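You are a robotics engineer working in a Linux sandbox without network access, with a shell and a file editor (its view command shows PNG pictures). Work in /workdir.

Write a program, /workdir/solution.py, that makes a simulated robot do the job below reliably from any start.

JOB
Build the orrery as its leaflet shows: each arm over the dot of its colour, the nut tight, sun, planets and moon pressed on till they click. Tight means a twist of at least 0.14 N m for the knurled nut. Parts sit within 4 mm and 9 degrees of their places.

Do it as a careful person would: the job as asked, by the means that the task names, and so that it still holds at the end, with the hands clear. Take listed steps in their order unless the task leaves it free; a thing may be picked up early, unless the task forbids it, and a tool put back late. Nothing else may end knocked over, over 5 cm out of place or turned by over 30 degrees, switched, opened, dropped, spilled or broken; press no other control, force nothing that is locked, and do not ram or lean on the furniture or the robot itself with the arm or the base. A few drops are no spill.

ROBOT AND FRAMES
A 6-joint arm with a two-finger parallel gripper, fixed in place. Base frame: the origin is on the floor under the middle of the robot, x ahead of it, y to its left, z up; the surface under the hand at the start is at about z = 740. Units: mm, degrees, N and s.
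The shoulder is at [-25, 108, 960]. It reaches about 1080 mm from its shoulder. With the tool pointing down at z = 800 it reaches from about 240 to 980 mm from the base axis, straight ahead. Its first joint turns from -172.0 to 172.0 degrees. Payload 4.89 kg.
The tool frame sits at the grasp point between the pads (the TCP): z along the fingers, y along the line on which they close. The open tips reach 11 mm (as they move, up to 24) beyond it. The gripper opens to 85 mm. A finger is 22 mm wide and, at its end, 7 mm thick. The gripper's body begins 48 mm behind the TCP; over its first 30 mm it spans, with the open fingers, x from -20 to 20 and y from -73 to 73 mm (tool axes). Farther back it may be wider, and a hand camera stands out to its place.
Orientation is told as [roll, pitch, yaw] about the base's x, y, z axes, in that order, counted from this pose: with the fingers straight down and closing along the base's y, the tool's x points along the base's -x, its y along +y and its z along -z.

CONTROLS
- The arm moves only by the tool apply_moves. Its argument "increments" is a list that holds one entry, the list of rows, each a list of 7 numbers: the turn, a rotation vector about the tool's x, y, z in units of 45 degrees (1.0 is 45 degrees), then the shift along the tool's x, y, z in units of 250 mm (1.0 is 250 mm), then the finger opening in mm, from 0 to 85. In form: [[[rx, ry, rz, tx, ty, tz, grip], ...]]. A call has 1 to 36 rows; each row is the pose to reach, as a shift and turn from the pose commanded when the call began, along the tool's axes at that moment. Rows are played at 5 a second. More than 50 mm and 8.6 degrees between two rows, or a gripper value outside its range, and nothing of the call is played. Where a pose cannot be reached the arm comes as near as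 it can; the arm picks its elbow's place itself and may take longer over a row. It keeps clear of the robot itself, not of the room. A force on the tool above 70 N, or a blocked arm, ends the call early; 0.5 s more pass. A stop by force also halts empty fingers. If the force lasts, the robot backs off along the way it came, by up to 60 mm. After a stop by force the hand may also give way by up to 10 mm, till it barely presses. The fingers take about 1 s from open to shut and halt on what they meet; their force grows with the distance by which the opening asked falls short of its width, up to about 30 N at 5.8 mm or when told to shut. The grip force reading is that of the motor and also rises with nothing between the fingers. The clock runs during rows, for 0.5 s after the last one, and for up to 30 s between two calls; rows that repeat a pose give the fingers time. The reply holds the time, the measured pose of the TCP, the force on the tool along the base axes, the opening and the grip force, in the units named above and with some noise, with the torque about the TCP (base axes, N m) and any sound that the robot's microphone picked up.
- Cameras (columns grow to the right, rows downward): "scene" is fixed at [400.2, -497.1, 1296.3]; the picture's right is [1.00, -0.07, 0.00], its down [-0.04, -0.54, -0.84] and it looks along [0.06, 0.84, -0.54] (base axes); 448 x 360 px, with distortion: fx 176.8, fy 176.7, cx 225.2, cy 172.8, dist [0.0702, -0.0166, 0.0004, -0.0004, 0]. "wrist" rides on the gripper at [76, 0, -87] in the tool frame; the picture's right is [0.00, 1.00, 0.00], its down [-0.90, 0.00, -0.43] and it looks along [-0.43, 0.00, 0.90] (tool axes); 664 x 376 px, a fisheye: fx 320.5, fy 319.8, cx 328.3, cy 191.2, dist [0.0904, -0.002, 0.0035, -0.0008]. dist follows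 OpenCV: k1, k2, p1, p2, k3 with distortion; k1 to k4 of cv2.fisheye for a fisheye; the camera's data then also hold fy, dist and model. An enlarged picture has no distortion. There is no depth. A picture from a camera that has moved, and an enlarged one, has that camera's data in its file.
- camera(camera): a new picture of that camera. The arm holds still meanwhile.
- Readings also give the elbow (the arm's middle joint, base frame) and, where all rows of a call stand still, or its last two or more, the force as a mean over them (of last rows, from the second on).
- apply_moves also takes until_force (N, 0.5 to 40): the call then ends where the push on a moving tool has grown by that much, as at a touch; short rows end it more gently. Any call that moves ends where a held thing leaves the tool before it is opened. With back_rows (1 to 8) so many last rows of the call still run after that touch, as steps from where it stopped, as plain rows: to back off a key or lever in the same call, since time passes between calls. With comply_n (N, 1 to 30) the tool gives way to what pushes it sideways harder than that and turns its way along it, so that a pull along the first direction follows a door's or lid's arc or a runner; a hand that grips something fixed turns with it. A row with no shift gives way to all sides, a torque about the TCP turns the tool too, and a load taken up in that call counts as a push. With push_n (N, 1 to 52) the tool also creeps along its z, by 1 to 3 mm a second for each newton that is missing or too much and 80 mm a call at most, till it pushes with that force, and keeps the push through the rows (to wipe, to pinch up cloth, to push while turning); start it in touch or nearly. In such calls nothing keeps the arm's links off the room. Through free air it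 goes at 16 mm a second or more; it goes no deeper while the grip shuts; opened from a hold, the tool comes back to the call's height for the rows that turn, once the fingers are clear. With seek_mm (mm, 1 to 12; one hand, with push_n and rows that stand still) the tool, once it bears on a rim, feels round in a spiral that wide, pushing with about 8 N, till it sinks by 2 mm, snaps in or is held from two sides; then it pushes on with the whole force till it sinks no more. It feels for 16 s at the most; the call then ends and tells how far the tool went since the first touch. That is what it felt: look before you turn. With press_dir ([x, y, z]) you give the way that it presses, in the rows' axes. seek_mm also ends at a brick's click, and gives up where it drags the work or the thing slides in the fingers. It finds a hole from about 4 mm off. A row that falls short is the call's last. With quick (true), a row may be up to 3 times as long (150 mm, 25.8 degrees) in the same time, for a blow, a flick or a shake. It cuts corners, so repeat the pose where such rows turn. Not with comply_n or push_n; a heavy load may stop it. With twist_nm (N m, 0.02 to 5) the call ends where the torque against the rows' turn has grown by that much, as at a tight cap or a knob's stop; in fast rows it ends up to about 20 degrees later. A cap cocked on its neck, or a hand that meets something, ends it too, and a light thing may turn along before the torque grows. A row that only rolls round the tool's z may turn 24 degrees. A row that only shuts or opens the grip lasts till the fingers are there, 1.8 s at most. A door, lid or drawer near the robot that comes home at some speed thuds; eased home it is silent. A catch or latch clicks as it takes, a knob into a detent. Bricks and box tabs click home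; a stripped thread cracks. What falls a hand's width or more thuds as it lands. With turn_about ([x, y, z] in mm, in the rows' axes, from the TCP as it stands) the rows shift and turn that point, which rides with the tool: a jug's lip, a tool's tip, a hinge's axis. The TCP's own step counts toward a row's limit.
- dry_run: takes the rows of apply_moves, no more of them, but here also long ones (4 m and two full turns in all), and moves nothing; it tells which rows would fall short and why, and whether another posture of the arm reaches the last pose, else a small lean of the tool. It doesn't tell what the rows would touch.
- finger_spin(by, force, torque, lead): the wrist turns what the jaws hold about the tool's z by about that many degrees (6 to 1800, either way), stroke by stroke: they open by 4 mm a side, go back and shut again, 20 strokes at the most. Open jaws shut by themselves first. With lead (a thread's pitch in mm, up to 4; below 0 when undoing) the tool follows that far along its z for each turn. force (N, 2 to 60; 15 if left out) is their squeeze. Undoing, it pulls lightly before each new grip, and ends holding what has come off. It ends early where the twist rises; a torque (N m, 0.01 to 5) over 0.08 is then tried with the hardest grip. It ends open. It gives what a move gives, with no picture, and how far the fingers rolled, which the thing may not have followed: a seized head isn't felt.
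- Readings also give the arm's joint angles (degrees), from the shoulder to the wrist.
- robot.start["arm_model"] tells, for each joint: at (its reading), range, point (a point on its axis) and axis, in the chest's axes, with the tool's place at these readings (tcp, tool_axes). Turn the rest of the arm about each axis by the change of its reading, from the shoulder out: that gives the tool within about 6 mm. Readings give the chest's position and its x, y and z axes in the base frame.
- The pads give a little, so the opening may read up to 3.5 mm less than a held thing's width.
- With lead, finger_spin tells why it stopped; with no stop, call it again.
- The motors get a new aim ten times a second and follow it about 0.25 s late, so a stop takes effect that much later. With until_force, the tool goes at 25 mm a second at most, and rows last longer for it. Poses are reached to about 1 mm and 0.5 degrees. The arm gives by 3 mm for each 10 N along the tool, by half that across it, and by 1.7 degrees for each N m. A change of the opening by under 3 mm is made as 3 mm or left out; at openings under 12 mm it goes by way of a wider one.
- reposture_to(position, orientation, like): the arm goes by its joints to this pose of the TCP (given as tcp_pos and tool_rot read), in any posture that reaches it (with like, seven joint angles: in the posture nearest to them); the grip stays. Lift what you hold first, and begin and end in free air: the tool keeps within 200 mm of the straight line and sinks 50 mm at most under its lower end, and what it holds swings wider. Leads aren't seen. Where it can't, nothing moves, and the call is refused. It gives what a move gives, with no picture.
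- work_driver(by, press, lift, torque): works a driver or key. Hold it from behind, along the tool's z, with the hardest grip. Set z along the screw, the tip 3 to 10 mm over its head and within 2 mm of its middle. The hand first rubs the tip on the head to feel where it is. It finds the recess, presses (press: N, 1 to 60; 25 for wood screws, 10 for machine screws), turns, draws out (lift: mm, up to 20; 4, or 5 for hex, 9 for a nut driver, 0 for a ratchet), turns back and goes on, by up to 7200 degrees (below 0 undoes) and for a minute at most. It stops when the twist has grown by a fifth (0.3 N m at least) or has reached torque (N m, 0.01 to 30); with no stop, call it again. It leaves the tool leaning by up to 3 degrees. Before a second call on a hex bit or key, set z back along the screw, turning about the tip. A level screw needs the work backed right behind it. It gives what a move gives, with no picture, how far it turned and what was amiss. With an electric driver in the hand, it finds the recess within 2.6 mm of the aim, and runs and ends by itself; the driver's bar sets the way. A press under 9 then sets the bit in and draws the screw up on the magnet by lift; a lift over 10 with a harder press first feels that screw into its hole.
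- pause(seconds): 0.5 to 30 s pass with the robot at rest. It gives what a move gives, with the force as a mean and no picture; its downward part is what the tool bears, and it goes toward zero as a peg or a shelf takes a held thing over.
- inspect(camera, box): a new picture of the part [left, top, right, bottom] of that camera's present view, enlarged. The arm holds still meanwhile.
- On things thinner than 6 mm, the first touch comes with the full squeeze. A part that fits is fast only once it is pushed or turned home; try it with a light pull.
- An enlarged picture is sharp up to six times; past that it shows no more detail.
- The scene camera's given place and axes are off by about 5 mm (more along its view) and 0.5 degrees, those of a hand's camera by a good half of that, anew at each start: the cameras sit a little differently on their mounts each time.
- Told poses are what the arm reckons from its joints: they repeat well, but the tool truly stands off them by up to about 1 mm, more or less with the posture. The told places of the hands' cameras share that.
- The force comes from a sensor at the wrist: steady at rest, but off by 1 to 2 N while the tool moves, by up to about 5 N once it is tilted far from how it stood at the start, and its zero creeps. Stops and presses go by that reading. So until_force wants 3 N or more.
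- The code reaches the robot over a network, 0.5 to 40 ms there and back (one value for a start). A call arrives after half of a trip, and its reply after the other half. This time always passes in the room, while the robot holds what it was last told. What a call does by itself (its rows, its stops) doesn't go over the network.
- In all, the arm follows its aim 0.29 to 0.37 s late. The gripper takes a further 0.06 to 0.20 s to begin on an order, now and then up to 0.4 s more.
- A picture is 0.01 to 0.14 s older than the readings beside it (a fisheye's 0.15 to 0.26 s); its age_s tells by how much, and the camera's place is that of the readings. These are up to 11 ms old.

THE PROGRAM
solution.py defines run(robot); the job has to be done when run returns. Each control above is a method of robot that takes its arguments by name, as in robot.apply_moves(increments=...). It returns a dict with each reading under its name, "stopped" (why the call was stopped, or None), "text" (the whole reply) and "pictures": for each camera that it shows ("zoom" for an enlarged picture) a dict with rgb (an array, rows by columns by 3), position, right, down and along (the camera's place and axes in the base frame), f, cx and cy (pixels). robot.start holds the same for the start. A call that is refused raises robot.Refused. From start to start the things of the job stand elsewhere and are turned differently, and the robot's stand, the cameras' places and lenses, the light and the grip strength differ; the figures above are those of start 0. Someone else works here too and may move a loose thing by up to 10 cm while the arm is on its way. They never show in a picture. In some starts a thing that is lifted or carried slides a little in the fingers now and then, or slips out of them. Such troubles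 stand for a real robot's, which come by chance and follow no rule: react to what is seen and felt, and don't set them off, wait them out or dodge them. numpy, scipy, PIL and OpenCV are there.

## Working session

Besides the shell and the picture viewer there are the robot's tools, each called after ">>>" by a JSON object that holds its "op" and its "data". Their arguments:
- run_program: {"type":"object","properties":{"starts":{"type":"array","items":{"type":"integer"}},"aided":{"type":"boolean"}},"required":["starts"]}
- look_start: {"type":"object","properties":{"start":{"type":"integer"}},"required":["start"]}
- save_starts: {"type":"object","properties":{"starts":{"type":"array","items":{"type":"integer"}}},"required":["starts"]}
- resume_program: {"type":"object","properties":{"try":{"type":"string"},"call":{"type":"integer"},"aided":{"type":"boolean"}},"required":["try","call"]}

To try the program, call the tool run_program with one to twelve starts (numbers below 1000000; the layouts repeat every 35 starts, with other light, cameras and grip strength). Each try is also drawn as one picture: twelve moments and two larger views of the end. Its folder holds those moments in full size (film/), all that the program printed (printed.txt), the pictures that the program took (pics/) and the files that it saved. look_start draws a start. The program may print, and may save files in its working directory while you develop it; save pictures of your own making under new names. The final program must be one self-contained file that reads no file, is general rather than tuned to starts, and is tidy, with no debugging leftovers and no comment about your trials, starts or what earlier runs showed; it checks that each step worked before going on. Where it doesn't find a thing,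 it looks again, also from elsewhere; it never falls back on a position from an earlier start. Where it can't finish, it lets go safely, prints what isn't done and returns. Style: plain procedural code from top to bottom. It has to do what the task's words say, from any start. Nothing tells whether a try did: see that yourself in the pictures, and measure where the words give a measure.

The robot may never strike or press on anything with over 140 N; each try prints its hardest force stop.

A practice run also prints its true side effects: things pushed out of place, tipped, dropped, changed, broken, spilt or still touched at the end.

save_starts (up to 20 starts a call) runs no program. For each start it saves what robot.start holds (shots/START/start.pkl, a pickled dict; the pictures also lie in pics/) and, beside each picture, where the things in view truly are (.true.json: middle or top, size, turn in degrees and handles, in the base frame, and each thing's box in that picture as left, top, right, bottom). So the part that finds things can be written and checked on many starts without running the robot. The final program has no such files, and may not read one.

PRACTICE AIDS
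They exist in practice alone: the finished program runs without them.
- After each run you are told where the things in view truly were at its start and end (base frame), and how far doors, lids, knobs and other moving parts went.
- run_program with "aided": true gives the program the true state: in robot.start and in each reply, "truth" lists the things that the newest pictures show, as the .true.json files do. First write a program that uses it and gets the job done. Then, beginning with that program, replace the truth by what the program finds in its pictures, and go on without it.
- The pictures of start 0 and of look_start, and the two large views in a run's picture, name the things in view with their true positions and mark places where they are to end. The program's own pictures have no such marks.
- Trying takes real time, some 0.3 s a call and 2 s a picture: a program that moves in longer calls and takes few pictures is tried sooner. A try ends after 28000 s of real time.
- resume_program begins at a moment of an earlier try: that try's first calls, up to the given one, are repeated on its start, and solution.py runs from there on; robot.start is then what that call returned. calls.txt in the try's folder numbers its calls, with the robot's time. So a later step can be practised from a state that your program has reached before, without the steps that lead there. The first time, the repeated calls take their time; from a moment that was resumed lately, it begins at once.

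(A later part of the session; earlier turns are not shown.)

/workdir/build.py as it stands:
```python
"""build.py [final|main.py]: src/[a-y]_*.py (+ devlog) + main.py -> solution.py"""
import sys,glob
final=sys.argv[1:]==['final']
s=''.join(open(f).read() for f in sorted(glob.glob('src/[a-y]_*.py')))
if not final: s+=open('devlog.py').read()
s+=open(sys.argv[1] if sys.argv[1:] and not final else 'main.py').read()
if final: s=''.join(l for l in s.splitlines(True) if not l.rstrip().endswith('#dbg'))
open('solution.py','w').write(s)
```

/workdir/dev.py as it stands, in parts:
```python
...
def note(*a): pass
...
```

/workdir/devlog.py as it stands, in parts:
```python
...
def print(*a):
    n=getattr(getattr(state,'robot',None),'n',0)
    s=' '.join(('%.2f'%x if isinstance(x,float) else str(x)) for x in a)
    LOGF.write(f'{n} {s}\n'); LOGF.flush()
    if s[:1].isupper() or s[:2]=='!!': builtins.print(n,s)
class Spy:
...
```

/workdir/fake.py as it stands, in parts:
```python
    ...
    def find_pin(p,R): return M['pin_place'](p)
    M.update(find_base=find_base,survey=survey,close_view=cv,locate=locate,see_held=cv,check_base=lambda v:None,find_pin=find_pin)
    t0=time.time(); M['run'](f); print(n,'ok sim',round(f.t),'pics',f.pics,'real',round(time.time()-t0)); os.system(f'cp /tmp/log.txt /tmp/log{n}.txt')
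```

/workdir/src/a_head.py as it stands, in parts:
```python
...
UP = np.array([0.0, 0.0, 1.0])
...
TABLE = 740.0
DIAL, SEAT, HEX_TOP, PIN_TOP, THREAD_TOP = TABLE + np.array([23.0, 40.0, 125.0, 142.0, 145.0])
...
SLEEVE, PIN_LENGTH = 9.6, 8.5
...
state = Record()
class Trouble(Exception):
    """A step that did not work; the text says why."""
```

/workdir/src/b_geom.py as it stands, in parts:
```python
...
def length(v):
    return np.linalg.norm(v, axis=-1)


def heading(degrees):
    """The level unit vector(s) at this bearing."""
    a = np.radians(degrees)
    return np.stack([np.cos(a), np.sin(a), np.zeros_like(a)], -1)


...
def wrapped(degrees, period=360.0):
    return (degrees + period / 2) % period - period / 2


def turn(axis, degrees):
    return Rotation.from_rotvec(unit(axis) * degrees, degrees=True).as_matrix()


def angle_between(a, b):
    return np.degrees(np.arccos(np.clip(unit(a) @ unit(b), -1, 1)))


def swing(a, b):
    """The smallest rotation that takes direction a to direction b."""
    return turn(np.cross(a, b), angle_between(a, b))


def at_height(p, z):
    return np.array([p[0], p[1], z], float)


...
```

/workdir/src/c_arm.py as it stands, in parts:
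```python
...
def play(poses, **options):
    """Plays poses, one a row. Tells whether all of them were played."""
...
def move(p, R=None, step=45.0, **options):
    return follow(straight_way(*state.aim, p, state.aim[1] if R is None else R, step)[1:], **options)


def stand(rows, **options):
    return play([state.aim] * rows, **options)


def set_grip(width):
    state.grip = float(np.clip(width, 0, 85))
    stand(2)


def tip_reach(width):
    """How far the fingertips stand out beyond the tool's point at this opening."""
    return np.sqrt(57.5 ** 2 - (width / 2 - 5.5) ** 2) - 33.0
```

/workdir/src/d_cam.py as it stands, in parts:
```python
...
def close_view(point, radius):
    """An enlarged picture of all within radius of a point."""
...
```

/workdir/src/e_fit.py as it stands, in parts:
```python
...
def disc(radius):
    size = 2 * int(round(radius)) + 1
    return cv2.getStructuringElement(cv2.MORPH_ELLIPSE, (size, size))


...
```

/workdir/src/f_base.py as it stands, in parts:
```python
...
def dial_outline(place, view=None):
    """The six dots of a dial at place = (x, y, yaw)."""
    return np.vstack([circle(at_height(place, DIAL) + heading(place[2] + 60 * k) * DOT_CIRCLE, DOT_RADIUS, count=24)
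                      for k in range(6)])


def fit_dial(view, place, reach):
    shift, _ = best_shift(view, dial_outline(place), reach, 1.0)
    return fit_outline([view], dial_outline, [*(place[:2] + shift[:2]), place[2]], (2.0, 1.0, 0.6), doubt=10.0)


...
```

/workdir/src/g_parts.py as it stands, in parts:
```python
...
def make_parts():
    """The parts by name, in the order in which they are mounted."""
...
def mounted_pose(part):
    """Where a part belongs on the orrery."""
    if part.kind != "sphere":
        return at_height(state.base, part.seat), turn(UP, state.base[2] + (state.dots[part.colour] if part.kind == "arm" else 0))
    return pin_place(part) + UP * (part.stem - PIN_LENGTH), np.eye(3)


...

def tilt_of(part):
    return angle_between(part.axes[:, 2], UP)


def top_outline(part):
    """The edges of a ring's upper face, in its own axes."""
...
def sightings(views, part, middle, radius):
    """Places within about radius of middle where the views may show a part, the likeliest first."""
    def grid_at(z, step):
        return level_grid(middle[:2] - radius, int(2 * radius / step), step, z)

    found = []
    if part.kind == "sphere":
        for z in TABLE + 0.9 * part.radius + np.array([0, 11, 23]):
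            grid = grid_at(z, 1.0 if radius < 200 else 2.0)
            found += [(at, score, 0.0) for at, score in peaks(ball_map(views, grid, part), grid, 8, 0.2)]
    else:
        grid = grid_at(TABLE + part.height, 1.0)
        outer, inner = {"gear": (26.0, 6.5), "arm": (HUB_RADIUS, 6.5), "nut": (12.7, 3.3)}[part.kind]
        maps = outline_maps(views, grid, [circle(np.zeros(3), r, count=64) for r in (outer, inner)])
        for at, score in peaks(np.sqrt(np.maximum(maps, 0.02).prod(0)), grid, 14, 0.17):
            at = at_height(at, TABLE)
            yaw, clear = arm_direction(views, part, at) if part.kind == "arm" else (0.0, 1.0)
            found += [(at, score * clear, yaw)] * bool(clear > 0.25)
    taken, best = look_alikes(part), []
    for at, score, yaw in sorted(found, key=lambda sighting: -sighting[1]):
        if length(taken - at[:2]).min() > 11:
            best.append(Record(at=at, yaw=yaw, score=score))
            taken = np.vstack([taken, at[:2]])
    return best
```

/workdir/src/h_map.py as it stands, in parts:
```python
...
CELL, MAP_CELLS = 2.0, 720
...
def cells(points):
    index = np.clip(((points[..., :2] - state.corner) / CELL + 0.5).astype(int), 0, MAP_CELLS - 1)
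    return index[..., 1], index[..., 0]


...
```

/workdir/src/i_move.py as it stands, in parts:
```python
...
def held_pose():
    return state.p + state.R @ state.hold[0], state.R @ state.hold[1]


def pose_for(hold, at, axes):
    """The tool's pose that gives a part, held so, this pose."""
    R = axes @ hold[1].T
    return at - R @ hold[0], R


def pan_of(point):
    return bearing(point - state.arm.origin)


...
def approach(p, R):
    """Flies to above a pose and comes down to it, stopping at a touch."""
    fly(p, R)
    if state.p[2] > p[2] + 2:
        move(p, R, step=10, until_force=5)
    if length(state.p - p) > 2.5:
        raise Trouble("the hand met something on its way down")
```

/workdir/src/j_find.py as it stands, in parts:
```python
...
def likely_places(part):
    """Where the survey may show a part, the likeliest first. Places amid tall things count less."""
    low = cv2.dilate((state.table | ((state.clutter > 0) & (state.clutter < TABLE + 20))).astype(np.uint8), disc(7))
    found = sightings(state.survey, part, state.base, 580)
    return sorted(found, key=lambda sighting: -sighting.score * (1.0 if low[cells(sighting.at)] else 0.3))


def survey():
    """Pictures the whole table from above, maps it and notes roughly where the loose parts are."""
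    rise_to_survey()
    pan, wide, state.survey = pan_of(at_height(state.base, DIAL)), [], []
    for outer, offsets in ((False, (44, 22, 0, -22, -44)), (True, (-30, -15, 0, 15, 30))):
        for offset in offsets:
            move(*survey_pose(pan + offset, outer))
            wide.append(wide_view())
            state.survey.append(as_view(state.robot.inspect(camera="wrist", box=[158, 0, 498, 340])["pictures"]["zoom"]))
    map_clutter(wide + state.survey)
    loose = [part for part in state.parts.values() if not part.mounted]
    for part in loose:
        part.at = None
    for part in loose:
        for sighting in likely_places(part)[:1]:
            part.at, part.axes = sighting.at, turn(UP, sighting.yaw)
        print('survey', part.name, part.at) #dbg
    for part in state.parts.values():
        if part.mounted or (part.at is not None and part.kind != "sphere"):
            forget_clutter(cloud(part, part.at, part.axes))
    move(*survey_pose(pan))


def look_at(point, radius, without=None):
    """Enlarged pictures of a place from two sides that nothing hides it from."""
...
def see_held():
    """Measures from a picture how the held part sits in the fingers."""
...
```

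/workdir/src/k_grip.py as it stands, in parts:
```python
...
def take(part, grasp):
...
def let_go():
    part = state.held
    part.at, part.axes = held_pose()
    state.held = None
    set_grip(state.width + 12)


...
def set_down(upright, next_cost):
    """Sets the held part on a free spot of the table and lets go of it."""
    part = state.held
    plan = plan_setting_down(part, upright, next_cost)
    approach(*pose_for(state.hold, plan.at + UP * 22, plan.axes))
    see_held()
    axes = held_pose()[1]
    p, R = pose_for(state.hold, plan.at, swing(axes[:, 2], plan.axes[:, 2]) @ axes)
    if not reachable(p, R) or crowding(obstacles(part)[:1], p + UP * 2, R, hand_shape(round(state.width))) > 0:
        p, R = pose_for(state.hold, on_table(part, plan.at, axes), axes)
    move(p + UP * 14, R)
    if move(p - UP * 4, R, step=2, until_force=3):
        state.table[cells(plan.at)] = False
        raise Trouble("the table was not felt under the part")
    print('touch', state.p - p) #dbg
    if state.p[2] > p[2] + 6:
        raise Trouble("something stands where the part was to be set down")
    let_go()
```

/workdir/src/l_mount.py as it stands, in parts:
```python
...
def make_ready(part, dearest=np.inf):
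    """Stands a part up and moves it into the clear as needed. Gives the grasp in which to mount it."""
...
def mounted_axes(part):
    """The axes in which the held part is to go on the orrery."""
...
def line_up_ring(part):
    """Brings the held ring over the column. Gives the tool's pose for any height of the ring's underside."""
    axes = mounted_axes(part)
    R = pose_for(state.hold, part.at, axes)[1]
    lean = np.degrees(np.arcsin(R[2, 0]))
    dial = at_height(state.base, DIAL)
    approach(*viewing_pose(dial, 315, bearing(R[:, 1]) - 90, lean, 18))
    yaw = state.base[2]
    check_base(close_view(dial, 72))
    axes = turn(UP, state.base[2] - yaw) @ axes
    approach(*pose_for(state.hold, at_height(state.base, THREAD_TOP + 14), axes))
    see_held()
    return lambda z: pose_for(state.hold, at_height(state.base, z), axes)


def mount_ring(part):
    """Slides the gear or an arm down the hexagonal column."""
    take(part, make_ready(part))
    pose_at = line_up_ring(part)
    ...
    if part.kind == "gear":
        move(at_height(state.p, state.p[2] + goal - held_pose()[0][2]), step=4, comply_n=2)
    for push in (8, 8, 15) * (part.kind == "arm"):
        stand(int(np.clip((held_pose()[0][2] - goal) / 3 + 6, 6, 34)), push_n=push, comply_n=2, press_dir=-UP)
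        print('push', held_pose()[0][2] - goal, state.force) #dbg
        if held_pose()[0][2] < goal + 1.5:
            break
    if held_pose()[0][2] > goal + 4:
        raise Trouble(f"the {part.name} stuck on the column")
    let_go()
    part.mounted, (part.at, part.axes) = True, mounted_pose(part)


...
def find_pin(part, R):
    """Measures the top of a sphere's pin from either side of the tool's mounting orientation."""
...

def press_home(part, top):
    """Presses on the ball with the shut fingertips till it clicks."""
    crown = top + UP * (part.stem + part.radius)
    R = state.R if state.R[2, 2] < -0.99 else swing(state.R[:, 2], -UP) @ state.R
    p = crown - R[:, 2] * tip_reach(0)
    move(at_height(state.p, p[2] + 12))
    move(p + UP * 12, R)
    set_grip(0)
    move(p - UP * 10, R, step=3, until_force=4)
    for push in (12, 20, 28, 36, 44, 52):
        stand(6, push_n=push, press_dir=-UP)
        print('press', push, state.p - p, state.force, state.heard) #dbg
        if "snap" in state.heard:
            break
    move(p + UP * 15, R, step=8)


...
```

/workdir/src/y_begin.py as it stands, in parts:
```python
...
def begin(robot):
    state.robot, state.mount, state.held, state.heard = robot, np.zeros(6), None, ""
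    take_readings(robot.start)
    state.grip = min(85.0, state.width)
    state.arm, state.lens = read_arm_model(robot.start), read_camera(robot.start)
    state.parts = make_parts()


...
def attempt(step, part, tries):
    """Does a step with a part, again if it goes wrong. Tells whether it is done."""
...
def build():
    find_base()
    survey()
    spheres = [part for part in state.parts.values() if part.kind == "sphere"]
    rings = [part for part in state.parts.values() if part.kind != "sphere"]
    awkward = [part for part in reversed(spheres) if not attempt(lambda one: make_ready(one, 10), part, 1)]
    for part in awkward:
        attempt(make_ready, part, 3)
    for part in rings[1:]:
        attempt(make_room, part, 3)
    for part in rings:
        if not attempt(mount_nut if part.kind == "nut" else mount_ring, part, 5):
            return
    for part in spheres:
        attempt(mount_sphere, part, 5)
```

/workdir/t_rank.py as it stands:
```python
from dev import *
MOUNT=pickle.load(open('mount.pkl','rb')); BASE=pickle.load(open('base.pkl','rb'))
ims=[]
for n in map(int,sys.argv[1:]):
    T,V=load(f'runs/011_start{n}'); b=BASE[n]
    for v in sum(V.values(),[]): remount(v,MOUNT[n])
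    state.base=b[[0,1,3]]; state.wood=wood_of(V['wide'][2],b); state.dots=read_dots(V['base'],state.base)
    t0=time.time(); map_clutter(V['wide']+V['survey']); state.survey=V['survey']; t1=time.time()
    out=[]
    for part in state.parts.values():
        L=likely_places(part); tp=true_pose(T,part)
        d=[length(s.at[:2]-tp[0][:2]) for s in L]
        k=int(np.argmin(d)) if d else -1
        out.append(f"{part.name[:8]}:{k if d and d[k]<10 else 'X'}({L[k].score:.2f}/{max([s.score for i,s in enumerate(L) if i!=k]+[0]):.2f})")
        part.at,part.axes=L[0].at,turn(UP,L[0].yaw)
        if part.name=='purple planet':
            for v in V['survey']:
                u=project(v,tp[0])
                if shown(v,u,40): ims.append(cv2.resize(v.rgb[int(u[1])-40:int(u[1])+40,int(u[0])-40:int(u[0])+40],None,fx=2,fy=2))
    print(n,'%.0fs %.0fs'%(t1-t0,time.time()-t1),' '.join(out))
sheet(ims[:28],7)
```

View /tmp/m.png

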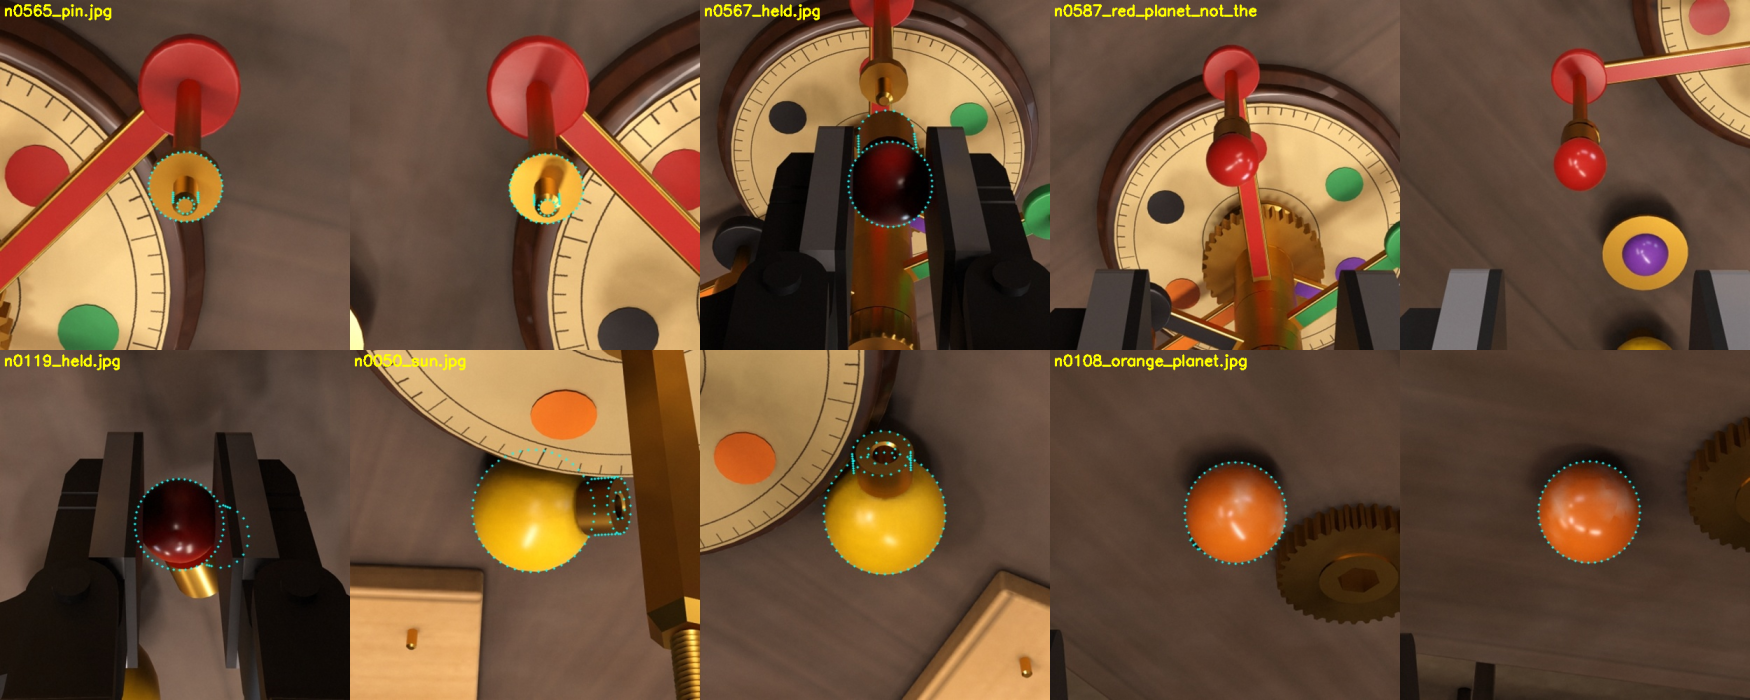

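```bash
cd /workdir && sed -i 's/if shown(v,u,40):/if shown(v,u[None],40)[0]:/' t_rank.py && python t_rank.py 2 3 7 13 24
```

```text
2 4s 29s gear:X(0.18/0.29) purple a:0(0.71/0.00) orange a:0(0.64/0.10) red arm:0(0.70/0.00) blue arm:0(0.58/0.00) green ar:0(0.62/0.00) black ar:0(0.60/0.00) nut:0(0.72/0.39) black pl:0(0.43/0.67) green pl:0(0.86/0.56) moon:0(0.81/0.44) blue pla:0(0.79/0.27) red plan:0(0.85/0.39) orange p:1(0.51/0.25) purple p:1(0.89/0.27) sun:0(0.80/0.00)
3 3s 28s gear:0(0.74/0.31) purple a:0(0.69/0.11) orange a:0(0.71/0.00) red arm:0(0.68/0.00) blue arm:0(0.57/0.00) green ar:0(0.62/0.00) black ar:0(0.50/0.09) nut:0(0.70/0.38) black pl:0(0.56/0.47) green pl:0(0.82/0.52) moon:0(0.79/0.60) blue pla:0(0.84/0.00) red plan:0(0.88/0.36) orange p:0(0.68/0.30) purple p:1(0.88/0.30) sun:X(0.86/0.35)
7 3s 28s gear:1(0.67/0.23) purple a:0(0.71/0.00) orange a:0(0.69/0.12) red arm:0(0.70/0.00) blue arm:0(0.53/0.00) green ar:0(0.68/0.00) black ar:0(0.56/0.09) nut:0(0.77/0.47) black pl:0(0.43/0.42) green pl:X(0.85/0.29) moon:0(0.78/0.51) blue pla:0(0.67/0.20) red plan:0(0.86/0.49) orange p:0(0.69/0.28) purple p:0(0.86/0.23) sun:0(0.83/0.00)
13 3s 29s gear:0(0.69/0.35) purple a:0(0.66/0.00) orange a:0(0.70/0.35) red arm:0(0.66/0.00) blue arm:0(0.56/0.00) green ar:0(0.72/0.00) black ar:0(0.47/0.00) nut:0(0.70/0.28) black pl:0(0.58/0.47) green pl:0(0.84/0.43) moon:0(0.85/0.57) blue pla:0(0.79/0.22) red plan:0(0.76/0.35) orange p:0(0.53/0.28) purple p:X(0.78/0.30) sun:0(0.87/0.00)
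24 3s 31s gear:3(0.41/0.33) purple a:0(0.69/0.00) orange a:0(0.68/0.00) red arm:0(0.66/0.00) blue arm:0(0.59/0.00) green ar:0(0.63/0.00) black ar:0(0.59/0.00) nut:0(0.70/0.31) black pl:0(0.45/0.47) green pl:0(0.86/0.37) moon:0(0.84/0.61) blue pla:0(0.83/0.24) red plan:0(0.82/0.36) orange p:0(0.60/0.20) purple p:0(0.88/0.40) sun:0(0.77/0.00)
```

```bash
cd /workdir && python - <<'EOF'
import re
def sub(f,a,b):
    s=open(f).read(); assert s.count(a)==1,(f,a,s.count(a)); open(f,'w').write(s.replace(a,b))
sub('src/i_move.py','''    if state.p[2] > p[2] + 2:
        move''','''    if length(state.p - p) > 1.6:
        move''')
sub('src/k_grip.py','move(p - UP * 4, R, step=2, until_force=3)','move(p - UP * 8, R, step=2, until_force=3)')
sub('src/j_find.py','''    low = cv2.dilate((state.table | ((state.clutter > 0) & (state.clutter < TABLE + 20))).astype(np.uint8), disc(7))
    found = sightings(state.survey, part, state.base, 580)
    return sorted(found, key=lambda sighting: -sighting.score * (1.0 if low[cells(sighting.at)] else 0.3))
''','''    low = state.table | ((state.clutter > 0) & (state.clutter < TABLE + 20))
    low = cv2.dilate(low.astype(np.uint8), disc((part.width / 2 + 9) / CELL))
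    found = sightings(state.survey, part, state.base, 580)
    for sighting in found:
        sighting.score *= 1.0 if low[cells(sighting.at)] else 0.3
    return sorted(found, key=lambda sighting: -sighting.score)
''')
sub('src/j_find.py','''        for sighting in likely_places(part)[:1]:
            part.at, part.axes = sighting.at, turn(UP, sighting.yaw)
''','''        for sighting in likely_places(part)[:1]:
            if sighting.score > 0.35:
                part.at, part.axes = sighting.at, turn(UP, sighting.yaw)
''')
sub('src/j_find.py','''    pan, wide, state.survey = pan_of(at_height(state.base, DIAL)), [], []
''','''    pan, wide, state.survey = pan_of(at_height(state.base, DIAL)) + wrapped(6.0 * state.surveys, 17), [], []
    state.surveys += 1
''')
sub('src/y_begin.py','''    state.parts = make_parts()
''','''    state.parts, state.surveys = make_parts(), 0
''')
sub('src/g_parts.py','''        for z in TABLE + 0.9 * part.radius + np.array([0, 11, 23]):
''','''        for z in [middle[2]] if middle[2] > HEX_TOP else TABLE + 0.9 * part.radius + np.array([0, 11, 23]):
''')
sub('src/g_parts.py','''def tilt_of(part):
    return angle_between(part.axes[:, 2], UP)


''','')
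sub('src/g_parts.py','''        if length(taken - at[:2]).min() > 11:
''','''        if length(taken - at[:2]).min() > 11 or at[2] > HEX_TOP:
''')
s=open('src/l_mount.py').read()
i=s.index('def press_home')
s=s[:i]+'''def work_onto_pin(part, top):
    """Slides the held sphere down its pin, rocking it so that it cannot stay cocked."""
    def depth():
        return top[2] - (held_pose()[0][2] - part.stem)

    stand(6, push_n=5, comply_n=2, press_dir=-UP)
    print('on pin', held_pose()[0] - UP * part.stem - top, state.force, state.heard) #dbg
    if depth() < 1.5:
        stand(10, push_n=8, seek_mm=2, press_dir=-UP)
        print('seek', held_pose()[0] - UP * part.stem - top, state.reply['text'][-200:]) #dbg
    if depth() < 1.5 or depth() > PIN_LENGTH + 9:
        raise Trouble(f"the {part.name} did not go on its pin")
    if "snap" not in state.heard:
        p, R = state.aim
        pivot = held_pose()[0] - UP * (part.stem - 3)
        rocks = [turn(heading(720 * share), 3.0 * np.sin(np.pi * share)) @ turn(UP, 10 * np.sin(2 * np.pi * share))
                 for share in np.linspace(0, 1, 25)[1:]]
        play([(pivot + rock @ (p - pivot), rock @ R) for rock in rocks], push_n=6, press_dir=-UP)
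        print('rocked', held_pose()[0] - UP * part.stem - top, state.force, state.heard) #dbg


def press_home(part):
    """Presses on the ball with the shut fingertips till it clicks."""
    R = state.R if state.R[2, 2] < -0.99 else swing(state.R[:, 2], -UP) @ state.R
    p = part.at + UP * part.radius - R[:, 2] * tip_reach(0)
    move(at_height(state.p, p[2] + 16))
    move(p + UP * 16, R)
    set_grip(0)
    move(p - UP * 6, R, step=3, until_force=4)
    for push in (14, 20, 26, 33, 41, 50):
        stand(6, push_n=push, comply_n=2, press_dir=-UP)
        print('press', push, state.p - p, state.force, state.heard, angle_between(state.R[:, 2], R[:, 2]), state.width) #dbg
        if "snap" in state.heard:
            break
    move(at_height(state.p, p[2] + 20), step=8)


def mount_sphere(part):
    """Puts a sphere on its pin and presses it on till it clicks."""
    take(part, make_ready(part))
    R = pose_for(state.hold, part.at, mounted_axes(part))[1]
    top = find_pin(part, R)
    approach(*pose_for(state.hold, top + UP * (part.stem + 15), R @ state.hold[1]))
    see_held()
    axes = swing(held_pose()[1][:, 2], UP) @ held_pose()[1]
    move(*pose_for(state.hold, top + UP * (part.stem + 3), axes))
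    state.heard = ""
    work_onto_pin(part, top)
    let_go()
    if "snap" not in state.heard:
        press_home(part)
    if "snap" not in state.heard:
        raise Trouble(f"the {part.name} did not click")
    part.mounted, (part.at, part.axes) = True, mounted_pose(part)


'''
open('src/l_mount.py','w').write(s)
sub('src/l_mount.py','''    see_held()
    return lambda z''','''    see_held()
    view = close_view(dial, 72)
    place, quality = fit_dial(view, state.base, 1)
    note('dial again', [view], lambda v: dial_outline(place), quality, place - state.base) #dbg
    if quality < 0.15:
        raise Trouble("the base is no longer under the hand")
    return lambda z''')
sub('src/l_mount.py','''        raise Trouble(f"the {part.name} stuck on the column")
''','''        raise Trouble(f"the {part.name} stuck on the column")
    if held_pose()[0][2] < goal - 5:
        raise Trouble(f"the {part.name} found no seat")
''')
EOF
grep -n "see dial" runs/018_start3/log.txt; grep -n -E "enter|push" runs/018_start3/log.txt | head -30
```

```text
142:319 see dial 0.97 [-0.2 -0.3 -0. ]
149:336 see dial 0.91 [0.4 0.4 0. ]
157:354 see dial 0.94 [-0.7  0.1  0. ]
165:371 see dial 0.89 [ 0.3 -0.2 -0.1]
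174:389 see dial 0.83 [ 0.1 -0.1 -0. ]
183:407 see dial 0.77 [-0.2  0.3  0.1]
192:425 see dial 0.72 [ 0.1 -0.3 -0. ]
200:444 see dial 0.72 [0.1 0.3 0. ]
144:324 enter -4.90 [ 0.2 -0.8 -0.7]
151:341 enter -9.91 [-0.8  0.2  0.1]
152:342 push -0.43 [-1.3 -0.1  0.8]
159:359 enter -8.54 [-0.3  0.4 -0.7]
160:360 push -0.01 [-0.1  1.1  1.3]
167:376 enter -7.73 [ 0.2  0.  -0.3]
168:377 push -0.72 [-0.4 -0.2  1.9]
176:394 enter -8.00 [ 0.1 -0.1 -0.3]
177:395 push -0.60 [-0.4 -0.1  2.2]
185:412 enter -8.29 [ 0.1 -0.2 -0.1]
186:413 push -0.39 [-0.7 -0.1  3.5]
194:431 enter -7.97 [ 0.3 -0.1 -0.2]
195:432 push -0.37 [-1.2 -0.3  4.9]
```

```bash
cd /workdir && python - <<'EOF'
def sub(f,a,b):
    s=open(f).read(); assert s.count(a)==1,(f,a,s.count(a)); open(f,'w').write(s.replace(a,b))
sub('src/j_find.py','''        part.at = None
        radius = 170 + 0.5 * getattr(part, "reach", 0)
        views = look_at(at_height(last, TABLE + 10), radius)
''','''        part.at, last = None, at_height(last, TABLE + 10)
        radius = 170 + 0.5 * getattr(part, "reach", 0)
        views = look_at(last, radius)
''')
sub('src/y_begin.py','''    for part in spheres:
        attempt(mount_sphere, part, 5)
''','''    checkpoint() #dbg
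    for part in spheres:
        attempt(mount_sphere, part, 5)
''')
open('devlog.py','a').write('''def checkpoint():
    import pickle
    pickle.dump({k:v for k,v in vars(state).items() if k not in ('robot','survey','reply')},open(f'ck{state.robot.n}.pkl','wb'))
''')
s=open('devlog.py').read().replace("LOGF.write(f'{n} {s}\\n')","LOGF.write(f'{n} {s}\\n')")
open('devlog.py','w').write(s)
EOF
python build.py && timeout 300 python fake.py 3 2>&1 | tail -5
```

```text
               ~~~~~~~~~~^^^^^^^^^^^^^^^^^^^^^^^^^^^^^^^^^^^^^^^
  File "/workdir/solution.py", line 378, in best_shift
    spread = max(1.5, 0.7 * step * view.focal[0] / length(outline[0, :3] - view.eye))
                                   ^^^^^^^^^^
AttributeError: 'NoneType' object has no attribute 'focal'
```

```bash
cd /workdir && sed -i 's/check_base=lambda v:None,/check_base=lambda v:None,fit_dial=lambda v,p,r:(p,1.0),note=lambda *a:None,checkpoint=lambda:None,/' fake.py && timeout 300 python fake.py 3 2>&1 | tail -5
```

```text
5 Sun: it is hemmed in, so others go first.
9 Orange planet: it is hemmed in, so others go first.
75 Green planet: it is hemmed in, so others go first.
368 The orrery is built.
3 ok sim 702 pics 127 real 28
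```

>>> {"op": "run_program", "data": {"starts": [0,2,13]}}

```text
start 0: the program ran to its end; ended at 964 s after 433 calls; force stops 0; side effects: none; picture: runs/019_start0/film.png
truly, at the start (base frame, mm): orrery base middle [776.0, 249.0, 812.0], turned -34.0 degrees; gear wheel middle [683.0, 10.0, 745.0], turned -117.0 degrees; purple arm middle [672.0, 343.0, 786.0], turned 32.0 degrees; orange arm middle [481.0, 239.0, 780.0], turned -47.0 degrees; red arm middle [510.0, 421.0, 774.0], turned 44.0 degrees; blue arm middle [634.0, 429.0, 768.0], turned 21.0 degrees; green arm middle [915.0, 298.0, 762.0], turned -45.0 degrees; black arm middle [604.0, 206.0, 756.0], turned -142.0 degrees; purple planet middle [671.0, 64.0, 755.0], turned 78.0 degrees; orange planet middle [888.0, -3.0, 765.0], turned -91.0 degrees; red planet middle [947.0, 213.0, 747.0], turned -102.0 degrees; blue planet middle [1033.0, 84.0, 761.0], turned -141.0 degrees; green planet middle [803.0, 39.0, 748.0], turned 170.0 degrees; black planet middle [774.0, -30.0, 746.0], turned 139.0 degrees; knurled nut middle [805.0, 412.0, 746.0], turned 7.0 degrees; yellow sun middle [875.0, 104.0, 756.0], turned 30.0 degrees
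truly, at the end (base frame, mm): orrery base middle [776.0, 249.0, 812.0], turned -34.0 degrees; gear wheel middle [776.0, 249.0, 785.0], turned -34.0 degrees; purple arm middle [668.0, 346.0, 786.0], turned 32.0 degrees; orange arm middle [481.0, 239.0, 780.0], turned -47.0 degrees; red arm middle [510.0, 421.0, 774.0], turned 44.0 degrees; blue arm middle [634.0, 429.0, 768.0], turned 21.0 degrees; green arm middle [758.0, 487.0, 762.0], turned -25.0 degrees; black arm middle [604.0, 206.0, 756.0], turned -142.0 degrees; purple planet middle [671.0, 64.0, 755.0], turned 78.0 degrees; orange planet middle [775.0, -51.0, 759.0], turned 89.0 degrees; blue planet middle [881.0, -85.0, 755.0], turned -166.0 degrees; white moon middle [632.0, 118.0, 751.0], turned -8.0 degrees; green planet middle [835.0, -39.0, 754.0], turned 130.0 degrees; knurled nut middle [656.0, 513.0, 746.0], turned 27.0 degrees; yellow sun middle [741.0, 81.0, 762.0], turned -49.0 degrees; green candle middle [452.0, 453.0, 795.0], turned -45.0 degrees
147 Orange planet: the orange planet is not to be seen.
184 Blue planet: it is hemmed in, so others go first.
370 Purple arm: the arm cannot get there.
384 Purple arm: the arm cannot get there.
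398 Purple arm: the arm cannot get there.
412 Purple arm: the arm cannot get there.
426 Purple arm: the arm cannot get there.
433 Not mounted: purple arm, orange arm, red arm, blue arm, green arm, black arm, nut, black planet, green planet, moon, blue planet, red planet, orange planet, purple planet, sun.

start 2: the program ran to its end; ended at 1368 s after 562 calls; force stops 0; side effects: none; picture: runs/019_start2/film.png
truly, at the start (base frame, mm): orrery base middle [615.0, 311.0, 812.0], turned -45.0 degrees; gear wheel middle [684.0, 187.0, 745.0], turned -33.0 degrees; purple arm middle [540.0, 120.0, 786.0], turned -14.0 degrees; orange arm middle [406.0, 564.0, 780.0], turned 28.0 degrees; red arm middle [370.0, 382.0, 774.0], turned 31.0 degrees; blue arm middle [484.0, 413.0, 768.0], turned -43.0 degrees; green arm middle [581.0, 510.0, 762.0], turned -168.0 degrees; black arm middle [444.0, 212.0, 756.0], turned -173.0 degrees; purple planet middle [948.0, 185.0, 755.0], turned -55.0 degrees; orange planet middle [760.0, 120.0, 765.0], turned -127.0 degrees; blue planet middle [677.0, 433.0, 749.0], turned 93.0 degrees; knurled nut middle [578.0, -50.0, 746.0], turned -119.0 degrees; yellow sun middle [688.0, 179.0, 765.0], turned 127.0 degrees; green candle middle [191.0, 474.0, 795.0], turned -45.0 degrees; green candle middle [148.0, 431.0, 795.0], turned -45.0 degrees; green candle middle [233.0, 516.0, 795.0], turned -45.0 degrees
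truly, at the end (base frame, mm): orrery base middle [615.0, 311.0, 812.0], turned -45.0 degrees; gear wheel middle [615.0, 311.0, 785.0], turned -165.0 degrees; purple arm middle [634.0, 378.0, 836.0], turned 75.0 degrees; orange arm middle [657.0, 269.0, 842.0], turned -45.0 degrees; red arm middle [567.0, 298.0, 848.0], turned -165.0 degrees; blue arm middle [669.0, 326.0, 853.0], turned 15.0 degrees; green arm middle [592.0, 335.0, 860.0], turned 134.0 degrees; black arm middle [607.0, 288.0, 866.0], turned -109.0 degrees; purple planet middle [948.0, 185.0, 755.0], turned -55.0 degrees; orange planet middle [687.0, 35.0, 759.0], turned -167.0 degrees; red planet middle [446.0, 358.0, 753.0], turned 131.0 degrees; blue planet middle [579.0, 564.0, 755.0], turned 13.0 degrees; white moon middle [408.0, 308.0, 751.0], turned 52.0 degrees; green planet middle [518.0, 455.0, 754.0], turned 70.0 degrees; yellow sun middle [507.0, 70.0, 762.0], turned 168.0 degrees; green candle middle [148.0, 431.0, 795.0], turned -45.0 degrees
51 Sun: it is hemmed in, so others go first.
467 Nut: the nut did not come tight on the arms.
537 !! out of reach [106.1, 401.2, 943.1]
537 Nut: the arm was stopped on its way.
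545 !! out of reach [105.8, 401.2, 943.1]
545 Nut: the arm was stopped on its way.
553 !! out of reach [105.5, 401.4, 943.0]
553 Nut: the arm was stopped on its way.
561 !! out of reach [104.7, 401.4, 942.8]
561 Nut: the arm was stopped on its way.
562 !! out of reach [104.8, 401.5, 942.8]
562 Not mounted: nut, black planet, green planet, moon, blue planet, red planet, orange planet, purple planet, sun.

start 13: the program ran to its end; ended at 2006 s after 875 calls; force stops 0; side effects: none; picture: runs/019_start13/film.png
truly, at the start (base frame, mm): orrery base middle [698.0, 267.0, 812.0], turned -49.0 degrees; gear wheel middle [759.0, 151.0, 745.0], turned -33.0 degrees; purple arm middle [580.0, 386.0, 786.0], turned 39.0 degrees; orange arm middle [485.0, 481.0, 780.0], turned 73.0 degrees; red arm middle [464.0, 174.0, 774.0], turned 147.0 degrees; blue arm middle [558.0, 439.0, 768.0], turned 48.0 degrees; green arm middle [523.0, 256.0, 762.0], turned -134.0 degrees; black arm middle [636.0, 96.0, 756.0], turned -88.0 degrees; purple planet middle [760.0, 115.0, 758.0], turned 153.0 degrees; orange planet middle [978.0, 62.0, 753.0], turned 171.0 degrees; blue planet middle [790.0, 402.0, 749.0], turned -86.0 degrees; white moon middle [855.0, 232.0, 746.0], turned -136.0 degrees; green planet middle [803.0, 29.0, 748.0], turned 36.0 degrees; black planet middle [880.0, 384.0, 746.0], turned -8.0 degrees; yellow sun middle [602.0, 171.0, 756.0], turned 146.0 degrees; green candle middle [297.0, 438.0, 795.0], turned -45.0 degrees
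truly, at the end (base frame, mm): orrery base middle [699.0, 267.0, 812.0], turned -49.0 degrees; gear wheel middle [699.0, 267.0, 785.0], turned 74.0 degrees; purple arm middle [723.0, 332.0, 836.0], turned 70.0 degrees; orange arm middle [737.0, 220.0, 841.0], turned -51.0 degrees; red arm middle [650.0, 258.0, 849.0], turned -170.0 degrees; blue arm middle [754.0, 275.0, 853.0], turned 9.0 degrees; green arm middle [678.0, 291.0, 860.0], turned 131.0 degrees; black arm middle [689.0, 244.0, 866.0], turned -112.0 degrees; purple planet middle [729.0, 379.0, 755.0], turned -173.0 degrees; orange planet middle [778.0, 171.0, 891.0], turned -71.0 degrees; red planet middle [1086.0, 93.0, 747.0], turned -142.0 degrees; blue planet middle [783.0, 279.0, 887.0], turned 151.0 degrees; white moon middle [815.0, 284.0, 881.0], turned 43.0 degrees; green planet middle [655.0, 318.0, 889.0], turned 94.0 degrees; black planet middle [679.0, 218.0, 886.0], turned 132.0 degrees; knurled nut middle [699.0, 267.0, 869.0], turned -90.0 degrees
68 Purple planet: it is hemmed in, so others go first.
72 Orange planet: it is hemmed in, so others go first.
76 Red planet: it is hemmed in, so others go first.
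101 !! stopped in row 12: the arm was blocked (forearm on something outside); the commanded pose is now the measured one [843.1, 236.9, 834.4] 22.80
101 Moon: the hand met something on its way down.
105 Green planet: it is hemmed in, so others go first.
131 Purple planet: the fingers did not close on the purple planet.
145 Purple planet: the hand met something on its way down.
153 Purple planet: the fingers did not close on the purple planet.
190 Red planet: there is no way to take the red planet for mounting.
195 Red planet: there is no way to take the red planet for mounting.
199 Red planet: there is no way to take the red planet for mounting.
542 Red planet: there is no way to take the red planet for mounting.
548 Red planet: there is no way to take the red planet for mounting.
552 Red planet: there is no way to take the red planet for mounting.
556 Red planet: there is no way to take the red planet for mounting.
560 Red planet: there is no way to take the red planet for mounting.
604 !! heard thud
615 Purple planet: the purple planet did not click.
695 Purple planet: the purple planet is not to be seen.
747 Purple planet: the purple planet is not to be seen.
794 Purple planet: the purple planet is not to be seen.
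848 Purple planet: the purple planet is not to be seen.
875 Not mounted: red planet, purple planet.
```

```bash
cd /workdir; ls -d runs/019*; ls -la --time-style=full-iso runs/019_start*/log.txt runs/019_start*/pics/003_wrist.png; sed -n 1,400p runs/019_start0/log.txt | cut -c1-130 | grep -v -E "survey|touch|see held" | head -150
```

```text
runs/019_start0
runs/019_start13
runs/019_start2
-rw-r--r-- 1 agent agent   9245 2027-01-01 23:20:39.594154085 +0000 runs/019_start0/log.txt
-rw-r--r-- 1 agent agent 371226 1970-01-01 00:00:00.000000000 +0000 runs/019_start0/pics/003_wrist.png
-rw-r--r-- 1 agent agent  17166 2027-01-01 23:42:28.276666951 +0000 runs/019_start13/log.txt
-rw-r--r-- 1 agent agent 376365 1970-01-01 00:00:00.000000000 +0000 runs/019_start13/pics/003_wrist.png
-rw-r--r-- 1 agent agent  10142 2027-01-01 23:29:24.796445586 +0000 runs/019_start2/log.txt
-rw-r--r-- 1 agent agent 337270 1970-01-01 00:00:00.000000000 +0000 runs/019_start2/pics/003_wrist.png
13 calibrate [775.8 249.1  25.7] [ 1.4 -0.7 -0.1 -0.1 -0.3 -0.1] 0.12
50 see sun 0.93 [877.3  99.8 756.3] 76.72
50 ready? sun lying 18.5 2.1
50 take sun cost 2.1 lean 0 47.00 [873.1 104.1 771.4]
54 set down sun cost 0.4 [739.8  81.1 757.3]
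64 see sun 0.85 [739.8  80.8 755.9] 76.52
64 ready? sun lying 0.3 1000.0
64 take sun cost 0.3 lean 32 47.00 [746.9  78.3 769. ]
68 set down sun cost 0.7 [739.8  81.1 767.6]
78 see sun 0.99 [740.2  81.4 767.2] 0.00
78 ready? sun  0.0 1000.0
83 see purple planet 0.89 [670.1  63.4 759.8] 0.00
83 ready? purple planet  0.1 1000.0
87 see orange planet 0.30 [881.8  -1.9 754. ] 67.79
87 see orange planet 0.04 [831.5  45.9 775.6] 0.00
87 see orange planet not there [881.8  -2.9 753.5]
95 see orange planet 0.23 [1011.8  -38.9  750.5] 77.64
95 see orange planet 0.19 [998.9 -48.  747.7] 89.60
95 see orange planet not there [961.8 -12.9 776.5]
99 see orange planet 0.24 [1004.7  -35.7  753.2] 76.35
99 see orange planet 0.19 [989.  -24.6 784.5] 47.54
99 see orange planet not there [977.8 -26.9 764.5]
103 see orange planet 0.37 [881.3  -1.7 752.7] 87.62
103 see orange planet 0.07 [831.8  45.2 775.8] 45.00
103 see orange planet not there [881.8  -2.9 753.5]
139 see orange planet 0.29 [880.9  -1.2 755.1] 84.83
139 see orange planet 0.05 [831.6  43.3 777. ] 0.00
139 see orange planet not there [881.8  -2.9 753.5]
143 see orange planet 0.33 [774.2 243.3 764.6] 109.49
143 see orange planet not there [783.8 245.1 764.5]
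147 see orange planet 0.31 [774.  242.9 766.4] 86.34
147 see orange planet 0.16 [745.7 290.4 777.5] 41.12
147 see orange planet not there [769.8 243.1 776.5]
147 Orange planet: the orange planet is not to be seen.
152 see red planet 0.95 [942.2 215.  746.8] 81.44
152 ready? red planet lying 5.1 1.9
152 take red planet cost 1.9 lean 15 27.00 [943.3 214.8 767.8]
156 set down red planet cost 0.2 [847.8  81.1 748.6]
166 see red planet 0.73 [847.8  81.3 746.9] 83.52
166 ready? red planet lying 0.0 1000.0
166 take red planet cost 0.0 lean 46 27.00 [851.3  90.3 766.3]
170 set down red planet cost 0.4 [847.8  81.1 757.6]
180 see red planet 0.93 [848.1  81.4 756.7] 0.00
180 ready? red planet  0.4 1000.0
184 see blue planet 0.95 [1030.    88.5  760.9] 76.04
184 ready? blue planet lying 22.6 22.1
184 Blue planet: it is hemmed in, so others go first.
189 see moon 0.95 [915.8 169.4 744.7] 87.67
189 ready? moon lying 1.9 1000.0
189 take moon cost 1.9 lean 43 23.00 [914.6 160.8 766.8]
193 set down moon cost 0.1 [631.8 117.1 755.6]
203 see moon 0.90 [631.7 117.5 754.9] 0.00
203 ready? moon  0.7 1000.0
208 see green planet 0.75 [803.6  44.1 749.4] 76.92
208 ready? green planet lying 3.5 1000.0
208 take green planet cost 3.5 lean 47 26.00 [805.3  53.9 765.9]
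212 set down green planet cost 0.0 [835.8 -38.9 759.6]
222 see green planet 0.84 [835.  -38.6 758.2] 0.00
222 ready? green planet  0.2 1000.0
226 see black planet 0.72 [777.3 -25.5 745.9] 85.79
226 ready? black planet lying 5.6 0.4
226 take black planet cost 0.4 lean 0 25.00 [777.3 -25.5 765.8]
230 set down black planet cost 0.3 [775.8   9.1 747.2]
240 see black planet 0.78 [776.6   9.8 746.1] 85.69
240 ready? black planet lying 0.6 1000.0
240 take black planet cost 0.6 lean 48 25.00 [772.7   0.  765.9]
244 set down black planet cost 0.3 [775.8   9.1 756.6]
254 see black planet 0.85 [775.7   8.7 756.1] 0.00
254 ready? black planet  0.2 1000.0
258 see orange planet 0.86 [882.5  -2.5 765.1] 77.14
258 ready? orange planet lying 18.5 7.5
258 take orange planet cost 7.5 lean 0 41.00 [882.5  -2.5 780.8]
262 set down orange planet cost 0.0 [775.8 -50.9 754.4]
272 see orange planet 1.00 [775.4 -51.4 753.6] 76.66
272 ready? orange planet lying 0.0 1000.0
272 take orange planet cost 0.0 lean 39 41.00 [767.3 -51.3 767.3]
276 set down orange planet cost 0.4 [775.8 -50.9 764.6]
286 see orange planet 0.92 [775.1 -50.9 763.8] 0.00
286 ready? orange planet  0.1 1000.0
290 see blue planet 0.82 [1028.9   87.4  761.4] 75.15
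290 ready? blue planet lying 23.3 22.1
290 take blue planet cost 23.3 lean 37 32.00 [1024.2   93.   777.8]
294 set down blue planet cost 0.0 [883.8 -86.9 760.1]
304 see blue planet 0.78 [880.7 -84.6 759.5] 0.00
304 ready? blue planet  0.2 1000.0
309 see green arm 0.76 [891.2 321.2 739. ] 0.00
309 ready? green arm  76.1 2.2
309 take green arm cost 2.2 lean 12 37.00 [887.7 317.7 769.2]
313 set down green arm cost 0.6 [727.8 501.1 740. ]
323 see green arm 0.77 [727.7 501.2 739. ] 0.00
323 ready? green arm  0.6 1000.0
329 see nut 0.84 [804.  412.  740.2] 0.00
329 ready? nut  32.2 0.4
329 take nut cost 0.4 lean 0 38.00 [804.  412.  765.9]
333 set down nut cost 0.8 [655.8 513.1 740. ]
343 see nut 1.00 [655.6 513.  739.4] 0.00
343 ready? nut  0.6 1000.0
347 see gear 0.99 [682.9  10.7 739.2] 0.00
347 ready? gear  0.5 1000.0
347 take gear cost 0.5 lean 0 65.00 [682.9  10.7 762.3]
351 mount plan gear 0.07
353 see dial 1.00 [-0.2 -0.1 -0. ]
357 see dial again 0.85 [0.3 0.2 0. ]
360 enter -8.49 [-0.1  0.6 -0.9]
366 see purple arm 0.86 [611.5 306.2 739.5] 0.00
366 ready? purple arm  1.8 1000.0
366 take purple arm cost 1.8 lean 24 37.00 [616.7 297.9 768.2]
370 mount plan purple arm 1.20
370 Purple arm: the arm cannot get there.
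370 set down purple arm cost 0.0 [607.8 309.1 740. ]
380 see purple arm 0.78 [608.  309.3 739.1] 0.00
380 ready? purple arm  1.4 1000.0
380 take purple arm cost 1.4 lean 24 37.00 [613.2 301.  768.2]
384 mount plan purple arm 1.20
384 Purple arm: the arm cannot get there.
384 set down purple arm cost 0.0 [607.8 309.1 740. ]
394 see purple arm 0.86 [607.6 309.1 739.7] 0.00
394 ready? purple arm  1.8 1000.0
394 take purple arm cost 1.8 lean 24 37.00 [612.8 300.8 768.2]
398 mount plan purple arm 1.16
398 Purple arm: the arm cannot get there.
398 set down purple arm cost 0.0 [607.8 309.1 740. ]
408 see purple arm 0.80 [607.8 308.8 739.6] 0.00
408 ready? purple arm  1.8 1000.0
408 take purple arm cost 1.8 lean 24 37.00 [613.  300.5 768.2]
412 mount plan purple arm 1.02
412 Purple arm: the arm cannot get there.
412 set down purple arm cost 0.0 [607.8 309.1 740. ]
422 see purple arm 0.88 [607.8 309.5 739.2] 0.00
422 ready? purple arm  1.5 1000.0
422 take purple arm cost 1.5 lean 24 37.00 [612.9 301.2 768.2]
426 mount plan purple arm 1.20
426 Purple arm: the arm cannot get there.
426 set down purple arm cost 0.0 [607.8 309.1 740. ]
433 Not mounted: purple arm, orange arm, red arm, blue arm, green arm, black arm, nut, black planet, green planet, moon, blue plan
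```

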